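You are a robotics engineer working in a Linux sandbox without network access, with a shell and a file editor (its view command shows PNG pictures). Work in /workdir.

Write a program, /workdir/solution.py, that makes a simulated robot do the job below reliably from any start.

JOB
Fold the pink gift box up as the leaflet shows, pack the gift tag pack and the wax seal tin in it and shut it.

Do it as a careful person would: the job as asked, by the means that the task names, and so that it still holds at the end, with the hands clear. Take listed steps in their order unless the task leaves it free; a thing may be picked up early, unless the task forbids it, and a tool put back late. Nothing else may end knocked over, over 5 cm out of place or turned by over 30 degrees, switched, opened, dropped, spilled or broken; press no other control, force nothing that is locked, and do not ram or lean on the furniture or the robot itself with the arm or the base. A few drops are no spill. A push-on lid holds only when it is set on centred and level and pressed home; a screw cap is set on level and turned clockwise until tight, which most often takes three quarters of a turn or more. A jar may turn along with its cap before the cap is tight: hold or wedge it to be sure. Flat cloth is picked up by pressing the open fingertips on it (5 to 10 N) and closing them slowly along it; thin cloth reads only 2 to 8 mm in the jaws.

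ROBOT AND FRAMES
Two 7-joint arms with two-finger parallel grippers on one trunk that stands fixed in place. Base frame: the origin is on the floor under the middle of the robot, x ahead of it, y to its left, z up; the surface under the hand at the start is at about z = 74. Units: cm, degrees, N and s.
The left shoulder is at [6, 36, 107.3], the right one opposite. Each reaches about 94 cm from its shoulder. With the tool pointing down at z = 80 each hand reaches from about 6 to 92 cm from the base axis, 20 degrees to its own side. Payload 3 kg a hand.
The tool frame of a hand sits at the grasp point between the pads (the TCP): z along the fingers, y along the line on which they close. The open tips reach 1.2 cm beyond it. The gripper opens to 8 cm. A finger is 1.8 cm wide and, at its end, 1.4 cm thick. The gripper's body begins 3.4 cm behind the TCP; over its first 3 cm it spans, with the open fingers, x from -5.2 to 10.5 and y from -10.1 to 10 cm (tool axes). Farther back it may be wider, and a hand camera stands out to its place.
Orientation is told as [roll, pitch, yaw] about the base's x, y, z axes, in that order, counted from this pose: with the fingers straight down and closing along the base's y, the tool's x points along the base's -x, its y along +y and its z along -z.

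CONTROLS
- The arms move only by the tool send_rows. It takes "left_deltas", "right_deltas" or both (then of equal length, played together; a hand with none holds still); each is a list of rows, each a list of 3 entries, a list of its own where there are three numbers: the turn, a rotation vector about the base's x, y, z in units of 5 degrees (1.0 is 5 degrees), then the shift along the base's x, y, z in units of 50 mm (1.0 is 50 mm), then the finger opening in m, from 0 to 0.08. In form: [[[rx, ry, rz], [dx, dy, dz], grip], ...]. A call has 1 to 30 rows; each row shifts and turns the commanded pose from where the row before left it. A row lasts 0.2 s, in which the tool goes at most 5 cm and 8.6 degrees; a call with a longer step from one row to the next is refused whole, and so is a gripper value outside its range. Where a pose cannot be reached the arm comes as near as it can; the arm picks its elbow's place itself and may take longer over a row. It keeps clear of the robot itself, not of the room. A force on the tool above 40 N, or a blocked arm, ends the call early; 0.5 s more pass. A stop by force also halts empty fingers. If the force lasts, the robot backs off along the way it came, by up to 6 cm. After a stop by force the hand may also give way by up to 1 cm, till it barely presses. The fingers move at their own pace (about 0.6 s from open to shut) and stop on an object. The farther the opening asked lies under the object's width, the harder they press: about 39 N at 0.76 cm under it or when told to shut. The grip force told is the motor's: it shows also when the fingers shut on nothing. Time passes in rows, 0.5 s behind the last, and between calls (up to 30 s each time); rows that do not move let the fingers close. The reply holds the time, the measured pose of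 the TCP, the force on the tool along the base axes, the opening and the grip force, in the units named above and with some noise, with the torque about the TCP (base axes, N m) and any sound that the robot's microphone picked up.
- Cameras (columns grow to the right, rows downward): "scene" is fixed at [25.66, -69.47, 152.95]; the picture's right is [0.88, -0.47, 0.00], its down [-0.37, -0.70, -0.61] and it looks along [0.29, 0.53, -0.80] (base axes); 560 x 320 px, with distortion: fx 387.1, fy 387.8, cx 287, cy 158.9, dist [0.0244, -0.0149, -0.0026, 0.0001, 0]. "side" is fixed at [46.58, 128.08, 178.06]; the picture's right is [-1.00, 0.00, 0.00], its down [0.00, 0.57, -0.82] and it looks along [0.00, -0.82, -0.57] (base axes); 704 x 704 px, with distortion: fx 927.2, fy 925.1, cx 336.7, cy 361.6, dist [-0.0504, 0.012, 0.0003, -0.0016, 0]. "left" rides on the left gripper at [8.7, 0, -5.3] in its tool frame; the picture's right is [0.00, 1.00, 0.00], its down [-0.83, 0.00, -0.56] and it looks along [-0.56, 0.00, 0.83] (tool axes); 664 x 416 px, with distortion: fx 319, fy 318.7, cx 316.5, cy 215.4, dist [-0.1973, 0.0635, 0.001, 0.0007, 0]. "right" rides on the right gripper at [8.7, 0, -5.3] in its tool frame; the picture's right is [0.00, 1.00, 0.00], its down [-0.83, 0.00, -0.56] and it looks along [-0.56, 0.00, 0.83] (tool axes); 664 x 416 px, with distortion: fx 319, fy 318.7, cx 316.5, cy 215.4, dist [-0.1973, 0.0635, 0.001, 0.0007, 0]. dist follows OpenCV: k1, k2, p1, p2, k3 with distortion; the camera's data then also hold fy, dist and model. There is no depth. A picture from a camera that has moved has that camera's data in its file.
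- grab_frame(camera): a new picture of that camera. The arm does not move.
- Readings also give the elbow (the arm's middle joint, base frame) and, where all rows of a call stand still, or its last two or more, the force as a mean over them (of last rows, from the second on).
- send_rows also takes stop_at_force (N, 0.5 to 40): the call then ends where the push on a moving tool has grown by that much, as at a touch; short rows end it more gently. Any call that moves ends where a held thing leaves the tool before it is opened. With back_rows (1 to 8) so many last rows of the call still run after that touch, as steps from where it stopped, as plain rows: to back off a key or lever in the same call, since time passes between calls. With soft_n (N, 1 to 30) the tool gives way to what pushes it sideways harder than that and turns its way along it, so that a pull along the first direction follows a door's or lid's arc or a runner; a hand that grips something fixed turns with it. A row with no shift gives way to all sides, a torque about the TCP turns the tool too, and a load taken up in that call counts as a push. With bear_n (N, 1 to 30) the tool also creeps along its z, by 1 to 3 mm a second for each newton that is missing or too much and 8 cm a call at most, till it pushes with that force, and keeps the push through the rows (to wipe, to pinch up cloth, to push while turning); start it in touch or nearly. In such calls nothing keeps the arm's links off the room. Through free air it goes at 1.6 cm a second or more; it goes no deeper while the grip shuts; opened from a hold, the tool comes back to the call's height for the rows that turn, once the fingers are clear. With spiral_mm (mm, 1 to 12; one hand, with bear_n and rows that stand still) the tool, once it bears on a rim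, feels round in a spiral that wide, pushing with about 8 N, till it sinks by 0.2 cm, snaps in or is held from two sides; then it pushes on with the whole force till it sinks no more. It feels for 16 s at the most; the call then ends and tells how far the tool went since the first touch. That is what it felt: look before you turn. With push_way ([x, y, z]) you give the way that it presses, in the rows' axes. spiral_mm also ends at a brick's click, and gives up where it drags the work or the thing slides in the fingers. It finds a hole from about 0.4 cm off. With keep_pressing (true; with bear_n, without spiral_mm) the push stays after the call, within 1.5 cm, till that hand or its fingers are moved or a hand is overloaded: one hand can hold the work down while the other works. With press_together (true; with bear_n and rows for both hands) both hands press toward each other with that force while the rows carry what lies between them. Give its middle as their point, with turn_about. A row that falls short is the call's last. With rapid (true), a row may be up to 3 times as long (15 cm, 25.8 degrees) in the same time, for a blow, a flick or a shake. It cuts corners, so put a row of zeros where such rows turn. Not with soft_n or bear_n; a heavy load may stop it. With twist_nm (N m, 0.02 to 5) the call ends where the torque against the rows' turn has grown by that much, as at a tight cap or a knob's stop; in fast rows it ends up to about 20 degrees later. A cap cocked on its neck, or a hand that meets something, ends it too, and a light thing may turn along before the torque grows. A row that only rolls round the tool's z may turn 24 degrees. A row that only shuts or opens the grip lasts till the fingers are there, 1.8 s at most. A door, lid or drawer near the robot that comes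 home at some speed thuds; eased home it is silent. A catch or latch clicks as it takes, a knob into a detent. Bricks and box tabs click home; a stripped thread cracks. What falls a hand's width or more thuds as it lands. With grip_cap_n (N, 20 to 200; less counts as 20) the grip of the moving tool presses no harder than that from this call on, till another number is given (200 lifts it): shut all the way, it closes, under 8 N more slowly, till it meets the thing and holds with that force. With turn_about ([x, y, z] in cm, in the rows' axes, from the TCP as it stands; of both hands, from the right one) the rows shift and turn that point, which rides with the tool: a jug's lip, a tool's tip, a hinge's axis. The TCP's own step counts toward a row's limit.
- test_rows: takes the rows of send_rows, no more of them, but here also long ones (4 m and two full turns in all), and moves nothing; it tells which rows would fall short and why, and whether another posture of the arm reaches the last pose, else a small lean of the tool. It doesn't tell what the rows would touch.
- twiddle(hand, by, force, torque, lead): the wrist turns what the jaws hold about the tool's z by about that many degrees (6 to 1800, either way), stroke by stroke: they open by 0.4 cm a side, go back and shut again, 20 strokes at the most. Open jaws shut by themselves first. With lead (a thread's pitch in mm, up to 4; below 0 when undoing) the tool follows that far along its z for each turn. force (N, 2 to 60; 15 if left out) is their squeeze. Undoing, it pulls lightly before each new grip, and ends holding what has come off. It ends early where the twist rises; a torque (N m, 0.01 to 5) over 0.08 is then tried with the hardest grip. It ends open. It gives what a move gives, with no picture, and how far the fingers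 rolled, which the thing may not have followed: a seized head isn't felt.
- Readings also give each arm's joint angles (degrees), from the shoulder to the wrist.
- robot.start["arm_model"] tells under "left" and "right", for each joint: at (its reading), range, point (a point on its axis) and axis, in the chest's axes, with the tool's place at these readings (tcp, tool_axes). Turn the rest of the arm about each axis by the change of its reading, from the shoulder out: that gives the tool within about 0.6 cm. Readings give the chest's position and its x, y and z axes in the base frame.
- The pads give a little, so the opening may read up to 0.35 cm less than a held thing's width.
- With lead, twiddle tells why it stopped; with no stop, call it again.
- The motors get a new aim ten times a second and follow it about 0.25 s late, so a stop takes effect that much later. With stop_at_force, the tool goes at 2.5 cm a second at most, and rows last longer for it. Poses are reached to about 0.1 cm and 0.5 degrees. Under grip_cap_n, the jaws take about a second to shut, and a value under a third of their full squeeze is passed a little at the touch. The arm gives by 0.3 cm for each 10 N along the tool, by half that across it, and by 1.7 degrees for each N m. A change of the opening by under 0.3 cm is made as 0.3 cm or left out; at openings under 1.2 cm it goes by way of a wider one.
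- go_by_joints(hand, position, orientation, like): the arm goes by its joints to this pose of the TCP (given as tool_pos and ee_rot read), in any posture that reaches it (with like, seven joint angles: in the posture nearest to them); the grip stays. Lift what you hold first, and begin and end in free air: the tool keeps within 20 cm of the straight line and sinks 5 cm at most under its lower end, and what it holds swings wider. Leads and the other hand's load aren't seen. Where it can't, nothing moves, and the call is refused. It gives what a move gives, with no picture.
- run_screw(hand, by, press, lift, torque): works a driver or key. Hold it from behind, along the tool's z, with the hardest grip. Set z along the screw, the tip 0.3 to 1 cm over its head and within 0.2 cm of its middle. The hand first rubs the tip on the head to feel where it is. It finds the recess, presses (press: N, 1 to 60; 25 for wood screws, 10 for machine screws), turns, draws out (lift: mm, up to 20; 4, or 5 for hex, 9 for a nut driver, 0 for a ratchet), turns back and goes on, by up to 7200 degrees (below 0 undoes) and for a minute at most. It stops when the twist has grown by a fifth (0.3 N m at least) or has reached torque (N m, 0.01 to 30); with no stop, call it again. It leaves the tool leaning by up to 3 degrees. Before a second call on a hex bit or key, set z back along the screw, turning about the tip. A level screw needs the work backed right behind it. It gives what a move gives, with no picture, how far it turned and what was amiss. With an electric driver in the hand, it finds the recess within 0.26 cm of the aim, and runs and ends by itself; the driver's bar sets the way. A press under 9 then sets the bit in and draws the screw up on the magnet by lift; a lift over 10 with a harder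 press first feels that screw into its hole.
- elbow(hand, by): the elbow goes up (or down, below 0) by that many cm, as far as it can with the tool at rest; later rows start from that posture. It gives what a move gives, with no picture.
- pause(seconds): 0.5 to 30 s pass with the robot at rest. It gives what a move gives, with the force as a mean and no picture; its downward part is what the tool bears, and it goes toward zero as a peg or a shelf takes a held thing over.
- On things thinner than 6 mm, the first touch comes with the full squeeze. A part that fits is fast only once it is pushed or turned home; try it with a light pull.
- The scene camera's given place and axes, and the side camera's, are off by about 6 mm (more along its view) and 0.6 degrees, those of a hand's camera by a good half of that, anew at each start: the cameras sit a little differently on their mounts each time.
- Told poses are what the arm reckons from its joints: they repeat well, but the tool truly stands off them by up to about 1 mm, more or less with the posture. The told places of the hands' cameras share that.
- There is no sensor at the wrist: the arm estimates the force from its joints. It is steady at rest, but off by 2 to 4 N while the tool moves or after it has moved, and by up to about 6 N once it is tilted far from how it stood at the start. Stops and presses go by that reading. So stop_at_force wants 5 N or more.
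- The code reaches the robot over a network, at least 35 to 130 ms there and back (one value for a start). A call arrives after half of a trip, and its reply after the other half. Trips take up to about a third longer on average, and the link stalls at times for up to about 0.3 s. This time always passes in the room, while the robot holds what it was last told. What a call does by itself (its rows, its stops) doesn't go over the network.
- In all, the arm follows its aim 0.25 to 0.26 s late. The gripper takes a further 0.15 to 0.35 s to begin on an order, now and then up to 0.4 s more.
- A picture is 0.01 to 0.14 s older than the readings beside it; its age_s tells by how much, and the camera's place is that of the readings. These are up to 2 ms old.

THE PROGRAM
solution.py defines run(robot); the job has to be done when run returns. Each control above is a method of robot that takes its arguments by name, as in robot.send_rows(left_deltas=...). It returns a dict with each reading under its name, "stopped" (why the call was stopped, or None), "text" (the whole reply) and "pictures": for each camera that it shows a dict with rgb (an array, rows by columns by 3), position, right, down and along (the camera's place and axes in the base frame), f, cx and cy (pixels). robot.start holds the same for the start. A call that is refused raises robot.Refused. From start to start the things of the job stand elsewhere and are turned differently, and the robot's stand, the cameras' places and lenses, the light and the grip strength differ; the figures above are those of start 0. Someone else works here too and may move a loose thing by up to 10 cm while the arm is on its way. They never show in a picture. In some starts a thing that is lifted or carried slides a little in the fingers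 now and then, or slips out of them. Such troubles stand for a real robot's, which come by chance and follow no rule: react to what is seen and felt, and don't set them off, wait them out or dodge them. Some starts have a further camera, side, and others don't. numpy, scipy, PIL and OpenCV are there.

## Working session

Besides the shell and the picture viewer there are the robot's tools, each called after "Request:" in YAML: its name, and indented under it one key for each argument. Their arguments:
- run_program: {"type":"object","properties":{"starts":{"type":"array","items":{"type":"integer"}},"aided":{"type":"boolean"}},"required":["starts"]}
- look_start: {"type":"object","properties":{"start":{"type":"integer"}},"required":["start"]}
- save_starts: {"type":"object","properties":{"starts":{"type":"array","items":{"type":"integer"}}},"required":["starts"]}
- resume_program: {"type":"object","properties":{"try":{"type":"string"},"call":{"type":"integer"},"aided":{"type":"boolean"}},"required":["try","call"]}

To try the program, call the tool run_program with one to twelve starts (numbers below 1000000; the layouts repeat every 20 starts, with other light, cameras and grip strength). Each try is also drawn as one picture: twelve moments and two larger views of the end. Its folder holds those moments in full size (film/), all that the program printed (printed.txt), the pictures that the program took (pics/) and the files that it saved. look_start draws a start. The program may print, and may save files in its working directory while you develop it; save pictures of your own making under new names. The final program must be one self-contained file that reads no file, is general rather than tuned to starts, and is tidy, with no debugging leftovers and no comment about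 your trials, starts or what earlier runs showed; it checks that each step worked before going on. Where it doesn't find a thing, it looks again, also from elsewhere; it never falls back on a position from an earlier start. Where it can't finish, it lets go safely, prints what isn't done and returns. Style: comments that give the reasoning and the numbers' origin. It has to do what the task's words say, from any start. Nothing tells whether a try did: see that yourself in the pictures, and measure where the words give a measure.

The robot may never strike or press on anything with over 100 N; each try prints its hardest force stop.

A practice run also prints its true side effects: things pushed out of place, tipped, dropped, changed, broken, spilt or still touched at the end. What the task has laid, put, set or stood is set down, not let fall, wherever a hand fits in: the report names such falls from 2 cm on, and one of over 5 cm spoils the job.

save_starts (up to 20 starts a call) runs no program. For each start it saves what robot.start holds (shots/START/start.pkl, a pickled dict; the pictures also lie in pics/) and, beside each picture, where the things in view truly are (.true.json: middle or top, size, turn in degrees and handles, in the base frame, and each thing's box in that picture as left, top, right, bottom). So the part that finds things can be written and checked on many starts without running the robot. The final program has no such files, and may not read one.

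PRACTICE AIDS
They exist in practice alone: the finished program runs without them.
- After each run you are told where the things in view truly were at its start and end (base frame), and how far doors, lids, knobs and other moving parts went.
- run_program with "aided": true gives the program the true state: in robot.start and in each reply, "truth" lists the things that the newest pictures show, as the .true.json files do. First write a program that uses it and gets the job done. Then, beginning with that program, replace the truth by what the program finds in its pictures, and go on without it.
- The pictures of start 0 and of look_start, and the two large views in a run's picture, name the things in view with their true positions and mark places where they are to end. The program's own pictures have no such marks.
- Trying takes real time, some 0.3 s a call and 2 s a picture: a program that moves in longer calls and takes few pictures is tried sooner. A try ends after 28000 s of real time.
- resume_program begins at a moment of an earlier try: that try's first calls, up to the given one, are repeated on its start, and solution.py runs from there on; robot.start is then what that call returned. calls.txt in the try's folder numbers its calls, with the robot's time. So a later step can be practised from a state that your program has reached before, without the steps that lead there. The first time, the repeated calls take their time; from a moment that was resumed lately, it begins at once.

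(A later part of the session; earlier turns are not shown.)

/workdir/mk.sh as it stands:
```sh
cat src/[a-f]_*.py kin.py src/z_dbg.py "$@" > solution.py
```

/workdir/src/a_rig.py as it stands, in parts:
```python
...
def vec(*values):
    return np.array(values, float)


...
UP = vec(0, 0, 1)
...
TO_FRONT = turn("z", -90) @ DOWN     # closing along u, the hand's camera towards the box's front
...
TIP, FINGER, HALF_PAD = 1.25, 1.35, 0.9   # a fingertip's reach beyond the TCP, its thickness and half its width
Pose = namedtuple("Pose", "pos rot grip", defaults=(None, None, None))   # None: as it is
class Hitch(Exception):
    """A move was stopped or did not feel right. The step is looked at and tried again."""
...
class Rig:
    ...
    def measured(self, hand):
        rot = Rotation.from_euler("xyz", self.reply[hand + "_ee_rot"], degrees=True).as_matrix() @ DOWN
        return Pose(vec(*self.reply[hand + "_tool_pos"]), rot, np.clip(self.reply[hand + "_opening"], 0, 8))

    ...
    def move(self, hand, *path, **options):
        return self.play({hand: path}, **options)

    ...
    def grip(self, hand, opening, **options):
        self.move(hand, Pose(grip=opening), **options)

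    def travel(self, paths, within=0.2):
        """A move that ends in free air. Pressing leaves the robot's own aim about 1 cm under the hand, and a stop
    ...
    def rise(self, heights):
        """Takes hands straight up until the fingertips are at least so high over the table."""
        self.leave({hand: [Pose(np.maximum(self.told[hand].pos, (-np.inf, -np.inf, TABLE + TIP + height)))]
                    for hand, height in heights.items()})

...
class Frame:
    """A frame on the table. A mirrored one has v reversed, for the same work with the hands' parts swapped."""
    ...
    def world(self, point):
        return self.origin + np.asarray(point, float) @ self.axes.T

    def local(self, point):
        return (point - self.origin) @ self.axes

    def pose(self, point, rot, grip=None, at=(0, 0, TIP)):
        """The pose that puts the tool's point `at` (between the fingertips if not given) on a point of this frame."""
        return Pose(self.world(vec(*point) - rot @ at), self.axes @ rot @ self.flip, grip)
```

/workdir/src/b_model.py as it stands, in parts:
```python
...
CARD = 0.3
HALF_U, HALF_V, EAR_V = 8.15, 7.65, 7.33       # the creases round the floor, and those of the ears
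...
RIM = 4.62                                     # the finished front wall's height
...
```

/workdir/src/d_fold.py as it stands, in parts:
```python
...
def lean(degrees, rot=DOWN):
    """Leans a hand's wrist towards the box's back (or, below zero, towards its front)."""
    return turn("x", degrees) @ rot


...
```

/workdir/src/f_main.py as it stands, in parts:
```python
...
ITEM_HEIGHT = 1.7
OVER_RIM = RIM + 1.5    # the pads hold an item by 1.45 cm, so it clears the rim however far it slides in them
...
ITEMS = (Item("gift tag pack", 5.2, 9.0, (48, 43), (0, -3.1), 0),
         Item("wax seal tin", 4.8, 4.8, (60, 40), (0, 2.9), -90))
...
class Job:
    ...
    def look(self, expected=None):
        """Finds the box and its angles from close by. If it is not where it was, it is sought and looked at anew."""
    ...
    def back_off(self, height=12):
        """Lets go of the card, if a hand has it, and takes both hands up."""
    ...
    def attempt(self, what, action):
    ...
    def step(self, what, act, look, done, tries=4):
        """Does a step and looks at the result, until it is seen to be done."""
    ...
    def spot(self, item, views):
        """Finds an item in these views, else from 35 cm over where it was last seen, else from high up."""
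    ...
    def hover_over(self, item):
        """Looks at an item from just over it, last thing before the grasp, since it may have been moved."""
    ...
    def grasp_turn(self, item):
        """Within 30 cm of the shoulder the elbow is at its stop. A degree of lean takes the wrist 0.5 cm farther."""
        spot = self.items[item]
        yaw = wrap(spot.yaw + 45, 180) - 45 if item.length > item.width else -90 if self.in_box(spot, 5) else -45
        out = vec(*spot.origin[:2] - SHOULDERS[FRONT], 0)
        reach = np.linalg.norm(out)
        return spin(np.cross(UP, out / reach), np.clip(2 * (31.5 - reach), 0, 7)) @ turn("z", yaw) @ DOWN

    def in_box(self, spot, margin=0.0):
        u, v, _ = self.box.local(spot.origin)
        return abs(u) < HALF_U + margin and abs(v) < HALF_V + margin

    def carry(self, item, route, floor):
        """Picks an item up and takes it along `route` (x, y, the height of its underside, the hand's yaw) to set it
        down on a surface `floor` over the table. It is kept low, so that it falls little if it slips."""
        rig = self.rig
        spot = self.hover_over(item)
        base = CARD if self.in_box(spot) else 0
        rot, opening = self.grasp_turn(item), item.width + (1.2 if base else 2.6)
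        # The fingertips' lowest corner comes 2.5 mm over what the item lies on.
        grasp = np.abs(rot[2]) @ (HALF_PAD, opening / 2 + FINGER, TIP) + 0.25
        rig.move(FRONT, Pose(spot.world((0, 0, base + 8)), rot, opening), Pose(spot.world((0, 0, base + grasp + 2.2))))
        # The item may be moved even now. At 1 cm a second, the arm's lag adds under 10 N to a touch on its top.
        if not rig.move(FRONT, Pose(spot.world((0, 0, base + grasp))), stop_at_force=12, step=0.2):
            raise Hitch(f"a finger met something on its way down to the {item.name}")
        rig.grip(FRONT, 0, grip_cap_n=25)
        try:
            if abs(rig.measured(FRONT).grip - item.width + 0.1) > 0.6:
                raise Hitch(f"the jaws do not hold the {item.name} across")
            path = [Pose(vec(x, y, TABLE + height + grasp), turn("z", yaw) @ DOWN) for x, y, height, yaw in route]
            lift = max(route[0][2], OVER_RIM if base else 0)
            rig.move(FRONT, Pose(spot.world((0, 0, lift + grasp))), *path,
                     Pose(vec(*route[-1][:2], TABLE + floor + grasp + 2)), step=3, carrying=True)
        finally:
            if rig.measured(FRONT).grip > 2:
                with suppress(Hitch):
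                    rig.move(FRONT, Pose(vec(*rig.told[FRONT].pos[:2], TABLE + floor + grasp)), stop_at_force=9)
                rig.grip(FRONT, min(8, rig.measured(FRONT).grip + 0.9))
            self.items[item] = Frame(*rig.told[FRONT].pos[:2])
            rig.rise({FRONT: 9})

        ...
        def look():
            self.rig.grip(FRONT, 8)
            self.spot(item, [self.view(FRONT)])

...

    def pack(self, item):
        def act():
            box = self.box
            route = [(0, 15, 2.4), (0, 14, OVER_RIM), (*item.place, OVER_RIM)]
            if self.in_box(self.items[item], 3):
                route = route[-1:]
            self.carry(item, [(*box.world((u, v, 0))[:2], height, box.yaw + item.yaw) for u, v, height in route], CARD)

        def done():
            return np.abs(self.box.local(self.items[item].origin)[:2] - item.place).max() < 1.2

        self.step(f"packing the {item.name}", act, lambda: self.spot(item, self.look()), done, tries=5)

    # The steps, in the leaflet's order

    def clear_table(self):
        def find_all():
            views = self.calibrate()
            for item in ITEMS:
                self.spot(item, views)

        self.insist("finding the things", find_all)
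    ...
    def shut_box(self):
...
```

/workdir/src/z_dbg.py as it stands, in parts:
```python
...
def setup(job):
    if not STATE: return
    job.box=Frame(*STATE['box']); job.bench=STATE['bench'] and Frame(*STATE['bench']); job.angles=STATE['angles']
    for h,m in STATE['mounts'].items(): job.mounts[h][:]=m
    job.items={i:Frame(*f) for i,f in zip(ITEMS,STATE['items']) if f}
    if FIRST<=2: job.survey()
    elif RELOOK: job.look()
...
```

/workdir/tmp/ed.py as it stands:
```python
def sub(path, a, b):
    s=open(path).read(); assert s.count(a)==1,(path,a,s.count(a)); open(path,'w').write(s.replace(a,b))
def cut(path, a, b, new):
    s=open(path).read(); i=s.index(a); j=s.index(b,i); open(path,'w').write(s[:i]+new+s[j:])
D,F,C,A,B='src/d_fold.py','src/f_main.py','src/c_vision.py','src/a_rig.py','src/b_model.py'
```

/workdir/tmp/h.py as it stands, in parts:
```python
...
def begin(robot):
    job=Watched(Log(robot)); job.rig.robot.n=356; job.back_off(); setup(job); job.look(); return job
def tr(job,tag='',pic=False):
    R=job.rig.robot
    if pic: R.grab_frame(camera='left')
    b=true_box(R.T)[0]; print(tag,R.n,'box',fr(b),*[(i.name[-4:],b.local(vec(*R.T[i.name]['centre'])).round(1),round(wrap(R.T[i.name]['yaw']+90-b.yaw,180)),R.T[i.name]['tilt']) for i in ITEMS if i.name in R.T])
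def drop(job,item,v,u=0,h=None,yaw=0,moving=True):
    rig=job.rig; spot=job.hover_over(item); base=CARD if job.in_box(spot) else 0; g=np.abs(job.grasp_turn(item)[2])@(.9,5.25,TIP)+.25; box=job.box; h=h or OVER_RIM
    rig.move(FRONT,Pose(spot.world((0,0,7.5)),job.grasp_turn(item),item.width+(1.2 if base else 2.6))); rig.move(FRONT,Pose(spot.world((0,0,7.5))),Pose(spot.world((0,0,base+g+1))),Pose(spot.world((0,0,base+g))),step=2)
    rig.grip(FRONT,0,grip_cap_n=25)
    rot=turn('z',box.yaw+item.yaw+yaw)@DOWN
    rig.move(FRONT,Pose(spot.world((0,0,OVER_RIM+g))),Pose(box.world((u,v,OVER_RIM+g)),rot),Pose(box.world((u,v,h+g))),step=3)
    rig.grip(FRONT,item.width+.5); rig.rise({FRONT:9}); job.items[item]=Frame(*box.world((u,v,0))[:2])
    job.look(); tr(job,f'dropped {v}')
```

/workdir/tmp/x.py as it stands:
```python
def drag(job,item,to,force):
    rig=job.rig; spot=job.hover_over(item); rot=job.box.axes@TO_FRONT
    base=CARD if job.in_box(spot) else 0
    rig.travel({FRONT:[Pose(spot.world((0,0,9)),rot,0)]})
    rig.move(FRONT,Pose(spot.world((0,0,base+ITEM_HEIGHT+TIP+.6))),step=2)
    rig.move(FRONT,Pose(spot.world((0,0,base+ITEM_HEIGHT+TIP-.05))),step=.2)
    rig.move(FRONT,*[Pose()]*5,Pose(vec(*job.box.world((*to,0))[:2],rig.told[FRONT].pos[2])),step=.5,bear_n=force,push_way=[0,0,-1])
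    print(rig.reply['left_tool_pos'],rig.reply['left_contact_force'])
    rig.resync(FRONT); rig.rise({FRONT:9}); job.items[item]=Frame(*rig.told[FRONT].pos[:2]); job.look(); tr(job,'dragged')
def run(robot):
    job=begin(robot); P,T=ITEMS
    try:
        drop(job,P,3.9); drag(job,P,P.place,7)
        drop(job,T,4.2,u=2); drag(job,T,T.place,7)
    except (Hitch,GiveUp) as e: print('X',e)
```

```bash
cd /workdir; awk '$1>=375 && $1<=404' runs/129_start263/joints.txt | sed -E 's/\] \[[^]]*\] \([^P]*P/] P/; s/\] \[[^]]*\] F/] F/' | cut -c1-220
```

```text
375 704.4 [-95.7, 52.1, 104.5, 154.7, -60.1, 61.8, -29.6] P [42.31, 27.19, 93.2] F [-2.1, 1.0, -2.2] [0.1, -1.1, 1.0] op 8.0 8.0 
376 707.6 [-130.1, 27.6, 105.1, 169.0, -50.9, 36.3, 24.5] P [34.4, 40.87, 84.87] F [-0.6, -0.3, 2.4] [-0.3, -0.8, 1.0] op 8.0 8.0 
378 710.9 [-109.3, 10.6, 88.4, 169.3, -37.8, 18.8, 16.0] P [35.01, 40.82, 81.39] F [-2.1, -0.4, 1.6] [0.4, -1.7, 0.7] op 8.0 8.0 
379 712.9 [-53.7, 19.9, 27.3, 162.0, -66.4, 11.2, 38.7] P [34.92, 40.79, 75.55] F [-1.6, -0.3, 2.0] [0.3, -1.0, 0.8] op 8.0 8.0 
380 714.8 [-53.7, 19.8, 27.3, 162.0, -66.3, 11.2, 38.7] P [34.92, 40.81, 75.56] F [-1.6, -0.1, 2.0] [0.4, -0.9, 0.8] op 5.07 8.0 
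381 716.7 [-114.0, 7.0, 96.3, 170.5, -26.2, 16.8, 8.0] P [34.85, 40.74, 81.37] F [-2.7, 0.2, 0.2] [0.7, -1.4, 1.3] op 1.95 8.0 stopped in row 3 (left hand): the held thing left the tool; the commanded pose is now the mea
382 720.2 [-34.5, 15.0, 48.3, 153.7, -35.1, 19.6, 47.1] P [43.38, 21.52, 81.79] F [-1.9, -0.1, 0.3] [1.7, -1.4, 1.3] op 0.0 8.0 
383 721.6 [-34.5, 14.9, 48.3, 153.8, -35.0, 19.5, 47.0] P [43.28, 21.56, 81.78] F [-1.0, -0.2, 1.5] [1.6, -1.5, 1.3] op 5.73 8.0 
384 722.6 [-46.1, 9.5, 62.4, 155.3, -23.1, 21.8, 38.3] P [43.32, 21.51, 84.32] F [-0.7, 0.5, 2.0] [1.3, -2.1, 1.0] op 5.73 8.0 
385 725.6 [-24.9, -18.7, 42.0, 157.4, 20.3, 38.4, -90.0] P [43.19, 26.67, 93.27] F [-3.1, 1.0, 2.5] [3.5, 0.9, 1.6] op 8.0 8.0 
386 729.6 [-94.8, 46.8, 104.4, 153.3, -56.5, 58.0, -35.0] P [43.33, 26.69, 93.27] F [-4.0, 1.2, 1.4] [2.2, 0.0, 1.1] op 8.0 8.0 
388 731.0 [-94.8, 46.8, 104.4, 153.3, -56.5, 58.0, -35.0] P [43.31, 26.7, 93.25] F [-4.0, 1.2, 1.4] [2.1, -0.1, 1.1] op 8.0 8.0 
389 733.9 [-63.0, 18.2, 76.5, 153.6, -40.3, 28.0, 50.3] P [43.48, 21.57, 85.06] F [-4.5, 1.1, 0.5] [2.1, 0.0, 1.2] op 8.0 8.0 
391 737.7 [-97.4, 37.2, 119.1, 149.1, -38.6, 58.0, 50.9] P [43.46, 21.46, 99.23] F [-1.7, 0.2, 1.1] [1.7, 0.1, 1.8] op 8.0 8.0 
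392 740.5 [-95.7, 61.4, 115.8, 147.8, -53.6, 78.1, -35.1] P [43.49, 27.51, 101.95] F [-2.9, -0.4, -0.1] [1.4, 0.2, 1.8] op 8.0 8.0 
394 743.4 [-95.7, 61.3, 115.8, 147.7, -53.6, 78.1, -34.9] P [43.49, 27.5, 101.95] F [-3.2, -0.5, 0.2] [1.3, 0.2, 1.8] op 8.0 8.0 
395 747.2 [-56.3, 24.8, 82.8, 104.6, -12.5, 93.9, 32.0] P [53.56, 19.97, 110.05] F [-1.3, 1.5, 2.6] [1.8, 1.7, -0.2] op 8.0 8.0 
398 752.1 [-56.3, 24.8, 82.8, 104.6, -12.5, 94.0, 32.0] P [53.55, 19.96, 110.04] F [-1.4, 1.4, 2.7] [1.6, 1.6, -0.2] op 8.0 8.0 
399 755.0 [-55.0, -17.0, 55.8, 170.7, 34.3, 26.7, -32.3] P [35.24, 40.89, 85.1] F [0.1, 0.3, 3.3] [2.0, -0.2, 0.5] op 8.0 8.0 
401 759.8 [-39.5, -7.1, 36.4, 173.5, 19.5, 13.1, -111.3] P [35.31, 40.77, 83.07] F [-2.0, 0.7, 2.1] [1.3, -0.9, 0.2] op 0.0 8.0 
402 761.2 [-31.7, 11.7, 8.5, 167.1, -53.3, 2.2, -58.9] P [35.3, 40.77, 77.72] F [-2.0, -1.6, 2.2] [1.1, 0.3, 0.1] op 0.0 8.0 
403 762.6 [-27.9, 13.7, 3.9, 165.9, -57.7, 1.1, -55.1] P [35.31, 40.78, 77.02] F [-1.4, -0.6, 1.3] [1.1, 0.7, -0.5] op 0.0 8.0 
404 764.6 [-27.2, 13.9, 3.6, 165.7, -58.1, 1.0, -54.4] P [35.39, 40.59, 76.97] F [-1.2, -0.1, 1.3] [1.3, 0.3, -0.2] op 0.0 8.0 stopped in row 7 (left hand): the force on the tool passed its limit at 40 N (the readings ar
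```

```bash
cd /workdir; python - <<'E'
s=open('tmp/h.py').read()
s=s.replace('def drop(job,item','def drop1(job,item').replace('Pose(box.world((u,v,h+g))),step=3)','Pose(box.world((u,v,h+g))),step=3,carrying=True)\n    if rig.measured(FRONT).grip<2: raise Hitch("empty")')
s+='''def drop(job,item,*a,**k):
    for _ in range(4):
        if job.attempt('drop',lambda: drop1(job,item,*a,**k)): return
'''
open('tmp/h.py','w').write(s)
E
sh mk.sh tmp/h.py tmp/x.py
```

```text
(no output)
```

Request:
resume_program:
  try: "121_start263"
  call: 356
  aided: true

```text
start 263: the program ran to its end; ended at 731 s after 36 calls; force stops 1, the hardest at 40 N; side effects: gift tag pack was let fall 5 cm into its place; picture: runs/130_start263/film.png
truly, at the start (base frame, cm): pink gift box middle [45.1, -11.9, 74.1], turned 178.0 degrees; gift tag pack middle [39.4, 16.8, 74.8], turned 87.0 degrees; pink gift box inside top [45.1, -12.0, 74.3], turned 178.0 degrees; wax seal tin middle [49.1, 17.7, 74.8], turned -77.0 degrees; pink gift box left back ear middle [55.1, -22.0, 74.1], turned to 0.0 degrees (shut 90.0, open 0.0); iron type holder middle [64.0, 9.0, 75.0], turned -90.0 degrees; pink gift box back wall middle [44.8, -21.7, 74.1], turned to -0.0 degrees (shut 90.0, open 0.0); pink gift box left side middle [55.4, -12.2, 74.1], turned to 0.0 degrees (shut 90.0, open 0.0); pink gift box inner wall middle [45.6, 2.9, 74.1], turned to 0.0 degrees (shut 90.0, open 0.0); pink gift box left lid wing middle [53.8, -31.6, 74.1], turned to 0.0 degrees (shut 90.0, open 0.0); pink gift box lid middle [44.5, -31.0, 74.1], turned to 0.0 degrees (shut 90.0, open 0.0); pink gift box wall top middle [45.5, 0.4, 74.1], turned to -0.0 degrees (shut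 90.0, open 0.0); pink gift box right back ear middle [34.5, -21.3, 74.1], turned to 0.0 degrees (shut 90.0, open 0.0); pink gift box left front ear middle [55.7, -2.2, 74.1], turned to -0.0 degrees (shut 90.0, open 0.0); pink gift box right side middle [34.8, -11.5, 74.1], turned to 0.0 degrees (shut 90.0, open 0.0); pink gift box front wall middle [45.4, -2.0, 74.1], turned to -0.0 degrees (shut 90.0, open 0.0)
truly, at the end (base frame, cm): pink gift box middle [43.5, 17.7, 74.1], turned -179.0 degrees; gift tag pack middle [42.9, 21.1, 75.1], turned 91.0 degrees; pink gift box inside top [43.5, 17.5, 74.3], turned -179.0 degrees; wax seal tin middle [54.0, 38.8, 74.8], turned -72.0 degrees; pink gift box inner wall middle [43.3, 24.7, 76.5], turned to 101.0 degrees (shut 90.0, open 0.0); pink gift box wall top middle [43.3, 25.1, 78.5], turned to 77.9 degrees (shut 90.0, open 0.0); pink gift box front wall middle [43.3, 25.4, 76.3], turned to 89.5 degrees (shut 90.0, open 0.0); pink gift box left front ear middle [48.7, 25.2, 76.3], turned to 89.6 degrees (shut 90.0, open 0.0); pink gift box right front ear middle [37.8, 24.9, 76.3], turned to 89.5 degrees (shut 90.0, open 0.0); pink gift box left side middle [51.6, 17.9, 76.3], turned to 89.4 degrees (shut 90.0, open 0.0); pink gift box right side middle [35.3, 17.5, 76.3], turned to 89.0 degrees (shut 90.0, open 0.0); pink gift box left back ear middle [49.4, 10.6, 76.3], turned to 90.7 degrees (shut 90.0, open 0.0); pink gift box right back ear middle [37.9, 10.2, 76.3], turned to 87.8 degrees (shut 90.0, open 0.0); pink gift box back wall middle [43.7, 8.0, 74.9], turned to 21.1 degrees (shut 90.0, open 0.0); pink gift box lid flap middle [44.0, -4.8, 86.1], turned to 67.7 degrees (shut 90.0, open 0.0); pink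 gift box lid middle [43.9, 0.4, 80.1], turned to 16.7 degrees (shut 90.0, open 0.0)
truly, parts that move: pink gift box left back ear turns from 90 (shut) to 0 (open) degrees: 0 at the start, 0 to 90.7 on the way, 90.7 at the end; pink gift box back wall turns from 90 (shut) to 0 (open) degrees: -0 at the start, -0 to 21.1 on the way, 21.1 at the end; pink gift box left side turns from 90 (shut) to 0 (open) degrees: 0 at the start, 0 to 89.4 on the way, 89.4 at the end; pink gift box inner wall turns from 90 (shut) to 0 (open) degrees: 0 at the start, 0 to 101 on the way, 101 at the end; pink gift box left lid wing turns from 90 (shut) to 0 (open) degrees: 0 at the start, 0 to 93.4 on the way, 93.4 at the end; pink gift box lid turns from 90 (shut) to 0 (open) degrees: 0 at the start, 0 to 16.8 on the way, 16.7 at the end; pink gift box wall top turns from 90 (shut) to 0 (open) degrees: -0 at the start, -0 to 77.9 on the way, 77.9 at the end; pink gift box right back ear turns from 90 (shut) to 0 (open) degrees: 0 at the start, 0 to 87.8 on the way, 87.8 at the end
[371|689]S 43.6 18.2 1.6 q0.57 err 0.20 0.12 0.4 
[373|696] 43.4 17.6 1.0 q0.99 err 0.03 -0.46 -0.1 
   376 pack 34.8 40.9 0 s0.82 err 0.5 -0.0
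[385|717] 43.4 17.6 1.1 q0.99 err 0.04 -0.37 -0.0 
dropped 3.9 385 box [43.4, 18.0, 1.146] ('pack', array([-0.4,  3.4,  1.1]), 0, 0) (' tin', array([11. , 20.6,  0.8]), 17, 0)
   388 pack 43.8 21.4 0 s0.81 err 0.9 -0.0
X stopped in row 8 (left hand): the force on the tool passed its limit at 40 N (the readings are from after the stop)
```

```bash
cd /workdir; awk '$1>=386' runs/130_start263/joints.txt | sed -E 's/\] \[[^]]*\] \([^P]*P/] P/; s/\] \[[^]]*\] F/] F/' | cut -c1-220; cat > tmp/x.py <<'E'
def drag(job,item,to,depth):
    rig=job.rig; spot=job.hover_over(item); rot=job.box.axes@TO_FRONT
    base=CARD if job.in_box(spot) else 0
    rig.travel({FRONT:[Pose(spot.world((0,0,9)),rot,0)]})
    rig.move(FRONT,Pose(spot.world((0,0,base+ITEM_HEIGHT+TIP+.6))),step=2)
    rig.move(FRONT,Pose(spot.world((0,0,base+ITEM_HEIGHT+TIP-depth))),step=.15)
    print(rig.reply['left_tool_pos'],rig.reply['left_contact_force'])
    rig.move(FRONT,Pose(vec(*job.box.world((*to,0))[:2],rig.told[FRONT].pos[2])),step=.5)
    print(rig.reply['left_tool_pos'],rig.reply['left_contact_force'])
    rig.rise({FRONT:9}); job.items[item]=Frame(*rig.told[FRONT].pos[:2]); job.look(); tr(job,'dragged')
def run(robot):
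    job=begin(robot); P,T=ITEMS
    try:
        drop(job,P,3.9); job.attempt('d',lambda:drag(job,P,P.place,.2)); job.pack(P); tr(job)
        drop(job,T,4.2,u=2); job.attempt('d',lambda:drag(job,T,T.place,.2)); job.pack(T); tr(job)
    except (Hitch,GiveUp) as e: print('X',e)
E
sh mk.sh tmp/h.py tmp/x.py
```

```text
386 718.0 [-99.4, 37.4, 108.6, 154.6, -48.2, 50.7, -40.3] P [43.15, 26.6, 93.19] F [-1.4, 1.1, 0.4] [-0.3, 0.5, 0.1] op 8.0 8.0 
387 721.0 [-50.2, 7.8, 67.5, 155.6, -18.7, 22.6, 34.6] P [43.34, 21.51, 84.99] F [-1.1, 0.4, 0.8] [0.6, -0.3, -0.3] op 8.0 8.0 
389 725.8 [-55.4, 24.2, 67.3, 151.1, -51.2, 29.2, -32.1] P [43.75, 21.37, 82.96] F [-1.8, 1.9, 1.4] [1.2, -0.6, 0.5] op 0.0 8.0 
390 727.0 [-40.6, 30.9, 49.6, 147.4, -64.9, 25.8, -22.0] P [43.68, 21.39, 77.78] F [-2.5, -1.9, 2.8] [0.9, -0.4, 0.7] op 0.0 8.0 
391 728.4 [-39.4, 31.8, 48.1, 146.9, -66.5, 25.5, -20.8] P [43.7, 21.41, 77.22] F [-3.4, -0.1, 1.3] [1.1, -0.4, 0.7] op 0.0 8.0 
392 730.5 [-38.7, 31.8, 48.1, 146.7, -66.5, 25.6, -20.3] P [43.71, 21.07, 77.22] F [-1.8, 0.5, 6.0] [1.1, -0.2, 1.0] op 1.0 8.0 stopped in row 8 (left hand): the force on the tool passed its limit at 40 N (the readings a
```

Request:
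resume_program:
  try: "121_start263"
  call: 356
  aided: true

```text
start 263: the program ran to its end; ended at 836 s after 98 calls; force stops 5, the hardest at 80 N; side effects: gb tags was dropped, not set down; gift tag pack was let fall 6 cm into its place; picture: runs/131_start263/film.png
truly, at the start (base frame, cm): pink gift box middle [45.1, -11.9, 74.1], turned 178.0 degrees; gift tag pack middle [39.4, 16.8, 74.8], turned 87.0 degrees; pink gift box inside top [45.1, -12.0, 74.3], turned 178.0 degrees; wax seal tin middle [49.1, 17.7, 74.8], turned -77.0 degrees; pink gift box left back ear middle [55.1, -22.0, 74.1], turned to 0.0 degrees (shut 90.0, open 0.0); iron type holder middle [64.0, 9.0, 75.0], turned -90.0 degrees; pink gift box back wall middle [44.8, -21.7, 74.1], turned to -0.0 degrees (shut 90.0, open 0.0); pink gift box left side middle [55.4, -12.2, 74.1], turned to 0.0 degrees (shut 90.0, open 0.0); pink gift box inner wall middle [45.6, 2.9, 74.1], turned to 0.0 degrees (shut 90.0, open 0.0); pink gift box left lid wing middle [53.8, -31.6, 74.1], turned to 0.0 degrees (shut 90.0, open 0.0); pink gift box lid middle [44.5, -31.0, 74.1], turned to 0.0 degrees (shut 90.0, open 0.0); pink gift box wall top middle [45.5, 0.4, 74.1], turned to -0.0 degrees (shut 90.0, open 0.0); pink gift box right back ear middle [34.5, -21.3, 74.1], turned to 0.0 degrees (shut 90.0, open 0.0); pink gift box left front ear middle [55.7, -2.2, 74.1], turned to -0.0 degrees (shut 90.0, open 0.0); pink gift box right side middle [34.8, -11.5, 74.1], turned to 0.0 degrees (shut 90.0, open 0.0); pink gift box front wall middle [45.4, -2.0, 74.1], turned to -0.0 degrees (shut 90.0, open 0.0)
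truly, at the end (base frame, cm): pink gift box middle [43.9, 12.5, 74.1], turned -169.0 degrees; gift tag pack middle [43.1, 16.5, 75.1], turned 101.0 degrees; pink gift box inside top [43.9, 12.3, 74.3], turned -169.0 degrees; wax seal tin middle [54.0, 38.8, 74.8], turned -72.0 degrees; pink gift box lid flap middle [48.1, -10.4, 85.1], turned to 67.6 degrees (shut 90.0, open 0.0); pink gift box wall top middle [42.5, 19.7, 78.4], turned to 92.2 degrees (shut 90.0, open 0.0); pink gift box left front ear middle [47.9, 20.7, 76.3], turned to 89.5 degrees (shut 90.0, open 0.0); pink gift box left side middle [51.9, 14.0, 76.3], turned to 89.8 degrees (shut 90.0, open 0.0); pink gift box inner wall middle [42.6, 19.4, 76.3], turned to 86.9 degrees (shut 90.0, open 0.0); pink gift box front wall middle [42.4, 20.1, 76.3], turned to 89.3 degrees (shut 90.0, open 0.0); pink gift box left lid wing middle [54.4, -2.8, 81.0], turned to 93.4 degrees (shut 90.0, open 0.0); pink gift box left back ear middle [50.8, 6.4, 76.3], turned to 90.5 degrees (shut 90.0, open 0.0); pink gift box lid middle [47.1, -4.9, 79.5], turned to 14.5 degrees (shut 90.0, open 0.0); pink gift box right lid wing middle [39.5, -5.6, 81.0], turned to 92.2 degrees (shut 90.0, open 0.0); pink gift box right front ear middle [37.2, 18.7, 76.3], turned to 89.5 degrees (shut 90.0, open 0.0); iron type holder middle [64.0, 9.0, 75.0], turned -90.0 degrees
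truly, parts that move: pink gift box left back ear turns from 90 (shut) to 0 (open) degrees: 0 at the start, 0 to 90.7 on the way, 90.5 at the end; pink gift box back wall turns from 90 (shut) to 0 (open) degrees: -0 at the start, -0 to 21.1 on the way, 19.1 at the end; pink gift box left side turns from 90 (shut) to 0 (open) degrees: 0 at the start, 0 to 89.8 on the way, 89.8 at the end; pink gift box inner wall turns from 90 (shut) to 0 (open) degrees: 0 at the start, 0 to 101 on the way, 86.9 at the end; pink gift box left lid wing turns from 90 (shut) to 0 (open) degrees: 0 at the start, 0 to 93.4 on the way, 93.4 at the end; pink gift box lid turns from 90 (shut) to 0 (open) degrees: 0 at the start, 0 to 16.8 on the way, 14.5 at the end; pink gift box wall top turns from 90 (shut) to 0 (open) degrees: -0 at the start, -0 to 92.7 on the way, 92.2 at the end; pink gift box right back ear turns from 90 (shut) to 0 (open) degrees: 0 at the start, 0 to 87.8 on the way, 87.6 at the end
[372|692]S 43.6 18.2 1.7 q0.61 err 0.22 0.10 0.6 
[374|699] 43.5 17.7 1.0 q0.99 err 0.05 -0.42 -0.1 
   377 pack 34.8 40.9 0 s0.82 err 0.5 -0.0
[385|720] 43.5 17.7 1.0 q0.99 err 0.06 -0.42 -0.1 
dropped 3.9 385 box [43.4, 18.1, 1.146] ('pack', array([-0.3,  3.5,  1.1]), 0, 0) (' tin', array([11. , 20.5,  0.8]), 17, 0)
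   388 pack 43.8 21.5 0 s0.80 err 0.8 -0.1
[43.81, 21.69, 77.13] [-3.2, 0.2, 4.4]
[43.57, 14.67, 77.14] [-1.9, 1.2, 5.4]
[398|741] 44.1 11.2 9.6 q0.98 err 0.11 -0.41 -0.1 
dragged 398 box [43.9, 11.6, 9.744] ('pack', array([-0.3,  3.6,  1.1]), 0, 0) (' tin', array([14.6, 25.1,  0.8]), 8, 0)
   401 pack 43.8 15.1 8 s0.79 err 0.8 -0.0
packing the gift tag pack: stopped in row 2 (left hand): the force on the tool passed its limit at 40 N (the readings are from after the stop)
[406|753] 44.0 11.4 9.8 q1.00 err 0.07 -0.42 0.0 
   406 pack 43.2 14.6 12 s0.71 err 0.2 -0.7
   409 pack 43.8 15.5 8 s0.79 err 0.8 0.2
packing the gift tag pack: stopped in row 2 (left hand): the force on the tool passed its limit at 80 N (the readings are from after the stop)
[414|767] 43.9 11.4 10.1 q0.99 err 0.12 -0.39 -0.1 
   414 pack 43.1 14.8 12 s0.71 err 0.3 -0.6
   417 pack 43.7 15.5 12 s0.80 err 0.9 0.1
packing the gift tag pack: stopped in row 2 (left hand): the force on the tool passed its limit at 63 N (the readings are from after the stop)
[422|781] 43.9 11.6 10.4 q0.99 err 0.13 -0.35 0.0 
   425 pack 43.1 15.2 12 s0.72 err 0.2 -0.6
   429 pack 43.7 16.0 12 s0.78 err 0.8 0.2
packing the gift tag pack: stopped in row 2 (left hand): the force on the tool passed its limit at 60 N (the readings are from after the stop)
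[435|805] 43.9 12.0 10.4 q0.99 err 0.06 -0.43 0.0 
   438 pack 43.2 15.7 12 s0.71 err 0.2 -0.6
   441 pack 43.8 16.4 12 s0.80 err 0.8 0.1
packing the gift tag pack: stopped in row 2 (left hand): the force on the tool passed its limit at 48 N (the readings are from after the stop)
[446|824] 44.0 12.1 10.4 q1.00 err 0.05 -0.38 -0.0 
   454 pack 42.8 16.7 12 s0.86 err -0.3 0.2
X packing the gift tag pack
```

```bash
cd /workdir; python - <<'E'
exec(open('tmp/ed.py').read())
cut(F,'''    def carry(self, item, route, floor):''','''        rig.grip(FRONT, 0, grip_cap_n=25)''','''    def carry(self, item, route, floor):
        """Picks an item up and takes it along `route` (x, y, the height of its underside, the hand's yaw) to set it
        down on a surface `floor` over the table. It is kept low, so that it falls little if it slips."""
        rig = self.rig
        spot = self.hover_over(item)
        base, near_walls = CARD if self.in_box(spot) else 0, self.in_box(spot, 7)
        rot, opening = self.grasp_turn(item), item.width + (1.2 if near_walls else 2.6)
        # The fingertips' lowest corner comes 2.5 mm over what the item lies on.
        grasp = np.abs(rot[2]) @ (HALF_PAD, opening / 2 + FINGER, TIP) + 0.25
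        rig.move(FRONT, Pose(spot.world((0, 0, 8)), rot, opening),
                 Pose(spot.world((0, 0, grasp + (RIM if near_walls else ITEM_HEIGHT) + 0.5))))
        # The item may be moved even now. At 1 cm a second, the arm's lag adds under 10 N to a touch on its top.
        if not rig.move(FRONT, Pose(spot.world((0, 0, base + grasp))), stop_at_force=12, step=0.2):
            raise Hitch(f"a finger met something on its way down to the {item.name}")
''')
cut(F,'''    def pack(self, item):''','''    # The steps, in the leaflet's order''','''    def part_from_wall(self, item):
        """After a slip the pack may lie so near the front wall, inside or outside, that no finger fits between.
        Dragged by its top, it would take the box along. So the jaws open between the two: one fingertip presses on
        the pack, with 5 to 12 N, while the lean keeps the other clear of it and free to push the wall away."""
        rig, box = self.rig, self.box
        u, v, _ = box.local(self.hover_over(item).origin)
        outside = np.sign(v - EAR_V)
        on_top = vec(u, EAR_V + outside * max(abs(v - EAR_V) - 0.7, 3), ITEM_HEIGHT + (CARD if outside < 0 else 0))
        rot = lean(-4 * outside)
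        rig.travel({FRONT: [box.pose(on_top + 4 * UP, rot, 0)]})
        rig.move(FRONT, box.pose(on_top - 0.1 * UP, rot), stop_at_force=7, step=0.2)
        rig.move(FRONT, *[Pose(grip=opening) for opening in np.arange(1.5, 7, 0.5)])
        rig.rise({FRONT: 9})

    def pack(self, item):
        """An item that has slipped out over the box is picked up again and set down properly."""
        set_down = False

        def act():
            nonlocal set_down
            box, spot, set_down = self.box, self.items[item], False
            u, v, _ = box.local(spot.origin)
            if item.length > item.width and abs(u) < HALF_U + 4 and abs(v - EAR_V) < item.width / 2 + 3.6:
                return self.part_from_wall(item)
            route = [(0, 15, 2.4), (0, 14, OVER_RIM), (0, 2.9, OVER_RIM), (*item.place, 4)]
            if self.in_box(spot, 5):
                route = route[2:]
            self.carry(item, [(*box.world((u, v, 0))[:2], height, box.yaw + item.yaw) for u, v, height in route], CARD)
            set_down = True

        def done():
            return set_down and np.abs(self.box.local(self.items[item].origin)[:2] - item.place).max() < 1.2

        self.step(f"packing the {item.name}", act, lambda: self.spot(item, self.look()), done, tries=7)

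''')
sub(F,'''            lift = max(route[0][2], OVER_RIM if base else 0)
            rig.move(FRONT, Pose(spot.world((0, 0, lift + grasp))), *path,''','''            rig.move(FRONT, Pose(spot.world((0, 0, route[0][2] + grasp))), *path,''')
E
python - <<'E'
import re,json,glob
s=open('/workdir/tmp/h.py').read()
s=s.replace("job.back_off(); setup(job); job.look(); return job","job.back_off(); setup(job); job.look(); job.mounts[FRONT][1]=0; return job")
s=s.replace("job.look(); tr(job,f'dropped {v}')","views=job.look(); tr(job,f'dropped {v}'); job.spot(item,views)")
s=s.replace("rig.grip(FRONT,item.width+.5)","rig.grip(FRONT,item.width+.4)")
open('/workdir/tmp/h.py','w').write(s)
E
cat > tmp/x.py <<'E'
def run(robot):
    job=begin(robot); P,T=ITEMS
    try:
        drop(job,P,4.3); job.pack(P); tr(job)
        drop(job,P,11); job.pack(P); tr(job)
        drop(job,T,4.5); job.pack(T); tr(job)
        drop(job,T,10.8); job.pack(T); tr(job)
        job.shut_box(); print('SHUT')
    except (Hitch,GiveUp) as e: print('X',e)
E
sh mk.sh tmp/h.py tmp/x.py
```

```text
(no output)
```

Request:
resume_program:
  try: "121_start263"
  call: 356
  aided: true

```text
start 263: the program ran to its end; ended at 974 s after 179 calls; force stops 1, the hardest at 40 N; side effects: gb seals was dropped, not set down; wax seal tin was let fall 6 cm into its place; picture: runs/132_start263/film.png
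truly, at the start (base frame, cm): pink gift box middle [45.1, -11.9, 74.1], turned 178.0 degrees; gift tag pack middle [39.4, 16.8, 74.8], turned 87.0 degrees; pink gift box inside top [45.1, -12.0, 74.3], turned 178.0 degrees; wax seal tin middle [49.1, 17.7, 74.8], turned -77.0 degrees; pink gift box left back ear middle [55.1, -22.0, 74.1], turned to 0.0 degrees (shut 90.0, open 0.0); iron type holder middle [64.0, 9.0, 75.0], turned -90.0 degrees; pink gift box back wall middle [44.8, -21.7, 74.1], turned to -0.0 degrees (shut 90.0, open 0.0); pink gift box left side middle [55.4, -12.2, 74.1], turned to 0.0 degrees (shut 90.0, open 0.0); pink gift box inner wall middle [45.6, 2.9, 74.1], turned to 0.0 degrees (shut 90.0, open 0.0); pink gift box left lid wing middle [53.8, -31.6, 74.1], turned to 0.0 degrees (shut 90.0, open 0.0); pink gift box lid middle [44.5, -31.0, 74.1], turned to 0.0 degrees (shut 90.0, open 0.0); pink gift box wall top middle [45.5, 0.4, 74.1], turned to -0.0 degrees (shut 90.0, open 0.0); pink gift box right back ear middle [34.5, -21.3, 74.1], turned to 0.0 degrees (shut 90.0, open 0.0); pink gift box left front ear middle [55.7, -2.2, 74.1], turned to -0.0 degrees (shut 90.0, open 0.0); pink gift box right side middle [34.8, -11.5, 74.1], turned to 0.0 degrees (shut 90.0, open 0.0); pink gift box front wall middle [45.4, -2.0, 74.1], turned to -0.0 degrees (shut 90.0, open 0.0)
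truly, at the end (base frame, cm): pink gift box middle [43.8, 17.5, 74.1], turned -179.0 degrees; gift tag pack middle [43.1, 14.0, 75.1], turned 91.0 degrees; pink gift box inside top [43.8, 17.3, 74.3], turned -179.0 degrees; wax seal tin middle [43.8, 20.6, 75.1], turned -117.0 degrees; pink gift box lid middle [43.8, 16.8, 78.3], turned to 93.7 degrees (shut 90.0, open 0.0); pink gift box right lid wing middle [36.1, 17.0, 76.7], turned to 92.0 degrees (shut 90.0, open 0.0); pink gift box right side middle [35.6, 17.4, 76.3], turned to 89.3 degrees (shut 90.0, open 0.0); pink gift box right back ear middle [38.1, 10.1, 76.3], turned to 89.4 degrees (shut 90.0, open 0.0); pink gift box wall top middle [43.7, 24.9, 78.5], turned to 76.8 degrees (shut 90.0, open 0.0); pink gift box lid flap middle [43.7, 24.0, 76.5], turned to 85.8 degrees (shut 90.0, open 0.0); pink gift box inner wall middle [43.7, 24.5, 76.5], turned to 102.0 degrees (shut 90.0, open 0.0); pink gift box back wall middle [43.8, 9.7, 76.3], turned to 87.1 degrees (shut 90.0, open 0.0); pink gift box front wall middle [43.7, 25.2, 76.3], turned to 89.5 degrees (shut 90.0, open 0.0); pink gift box left lid wing middle [51.4, 17.1, 76.7], turned to 93.0 degrees (shut 90.0, open 0.0); pink gift box left back ear middle [49.6, 10.2, 76.3], turned to 89.3 degrees (shut 90.0, open 0.0); pink gift box left side middle [51.9, 17.6, 76.3], turned to 89.4 degrees (shut 90.0, open 0.0)
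truly, parts that move: pink gift box left back ear turns from 90 (shut) to 0 (open) degrees: 0 at the start, 0 to 90.7 on the way, 89.3 at the end; pink gift box back wall turns from 90 (shut) to 0 (open) degrees: -0 at the start, -0 to 90.6 on the way, 87.1 at the end; pink gift box left side turns from 90 (shut) to 0 (open) degrees: 0 at the start, 0 to 89.4 on the way, 89.4 at the end; pink gift box inner wall turns from 90 (shut) to 0 (open) degrees: 0 at the start, 0 to 102 on the way, 102 at the end; pink gift box left lid wing turns from 90 (shut) to 0 (open) degrees: 0 at the start, 0 to 93.4 on the way, 93 at the end; pink gift box lid turns from 90 (shut) to 0 (open) degrees: 0 at the start, 0 to 93.7 on the way, 93.7 at the end; pink gift box wall top turns from 90 (shut) to 0 (open) degrees: -0 at the start, -0 to 77.9 on the way, 76.8 at the end; pink gift box right back ear turns from 90 (shut) to 0 (open) degrees: 0 at the start, 0 to 89.4 on the way, 89.4 at the end
 readings are from after the stop)
[402|752] 43.7 19.1 0.2 q0.99 err 0.01 -0.39 -0.5 
   402 pack 44.0 19.7 0 s0.84 err 0.2 -0.4
   405 pack 44.7 20.2 0 s0.82 err 0.9 0.1
[414|775] 43.7 19.1 0.4 q0.99 err 0.03 -0.38 -0.2 
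   414 pack 42.9 15.4 0 s0.84 err 0.2 -0.5
 414 box [43.7, 19.5, 0.573] ('pack', array([-1. , -3.6,  1.1]), -1, 0) (' tin', array([10.5, 19.2,  0.8]), 17, 0)
   417 pack 43.7 16.0 0 s0.82 err 1.0 0.1
[425|793] 43.7 19.0 0.3 q0.88 err 0.00 -0.47 -0.3 
dropped 11 425 box [43.7, 19.5, 0.573] ('pack', array([-0.9, 10.5,  0.8]), -1, 0) (' tin', array([10.5, 19.2,  0.8]), 17, 0)
   425 pack 42.9 29.8 0 s0.80 err 0.2 -0.2
   428 pack 43.4 30.1 0 s0.76 err 0.7 0.1
[434|813] 43.8 16.0 0.1 q1.00 err 0.01 -0.38 -0.1 
   434 pack 42.9 32.2 0 s0.78 err 0.2 -0.2
   437 pack 43.4 32.5 0 s0.80 err 0.7 0.1
[446|835] 43.8 16.0 0.1 q0.99 err 0.03 -0.40 -0.0 
   446 pack 43.2 12.4 0 s0.86 err 0.1 -0.5
 446 box [43.8, 16.4, 0.143] ('pack', array([-0.7, -3.5,  1.1]), 0, 0) (' tin', array([10.3, 22.4,  0.8]), 18, 0)
   449 tin 54.3 38.5 0 s0.92 err 0.3 -0.3
[457|852] 43.8 16.0 0.2 q0.99 err 0.01 -0.39 0.2 
dropped 4.5 457 box [43.8, 16.4, 0.0] ('pack', array([-0.7, -3.5,  1.1]), 0, 0) (' tin', array([0.1, 4.4, 1.1]), -27, 0)
   457 tin 43.8 20.0 0 s0.83 err -0.1 -0.8
   460 tin 44.0 20.0 0 s0.83 err 0.1 -0.8
[469|870] 43.8 16.0 0.1 q0.99 err -0.00 -0.36 0.1 
   469 tin 43.8 19.1 0 s0.92 err 0.0 -0.6
 469 box [43.8, 16.4, 0.0] ('pack', array([-0.7, -3.5,  1.1]), 0, 0) (' tin', array([0. , 3.3, 1.1]), -27, 0)
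   472 tin 43.8 19.1 0 s0.90 err 0.0 -0.6
drop: stopped in row 6 (left hand): the held thing left the tool
   482 tin 46.1 27.1 0 s0.76 err 0.1 -0.4
   485 tin 46.1 27.1 0 s0.91 err 0.1 -0.4
[493|896] 43.8 16.1 0.1 q0.95 err 0.00 -0.34 0.1 
dropped 10.8 493 box [43.8, 16.4, 0.0] ('pack', array([-0.7, -3.5,  1.1]), 0, 0) (' tin', array([ 0. , 10.8,  0.8]), -28, 0)
   493 tin 43.8 26.8 0 s0.89 err 0.0 -0.4
   496 tin 43.8 26.8 0 s0.90 err 0.0 -0.4
[505|915] 43.8 16.0 0.1 q1.00 err -0.01 -0.38 0.1 
   505 tin 43.8 18.8 0 s0.91 err 0.0 -0.5
 505 box [43.8, 16.4, 0.0] ('pack', array([-0.7, -3.5,  1.1]), 0, 0) (' tin', array([0. , 2.9, 1.1]), -27, 0)
shutting the lid: the lid is caught on the rim
[522|946] 43.8 17.1 0.4 q0.99 err 0.04 -0.33 -0.2 BW=85/86 LID=85/84
[524|950]side 43.9 17.1 0.4 q0.72 err 0.12 -0.31 -0.2 LID=79/84
[533|970] 43.8 17.2 0.4 q1.00 err 0.01 -0.34 -0.2 BW=85/87 LID=92/94
[535|974]side 44.3 17.2 -0.1 q0.75 err 0.49 -0.26 -0.7 LID=91/94
SHUT
```

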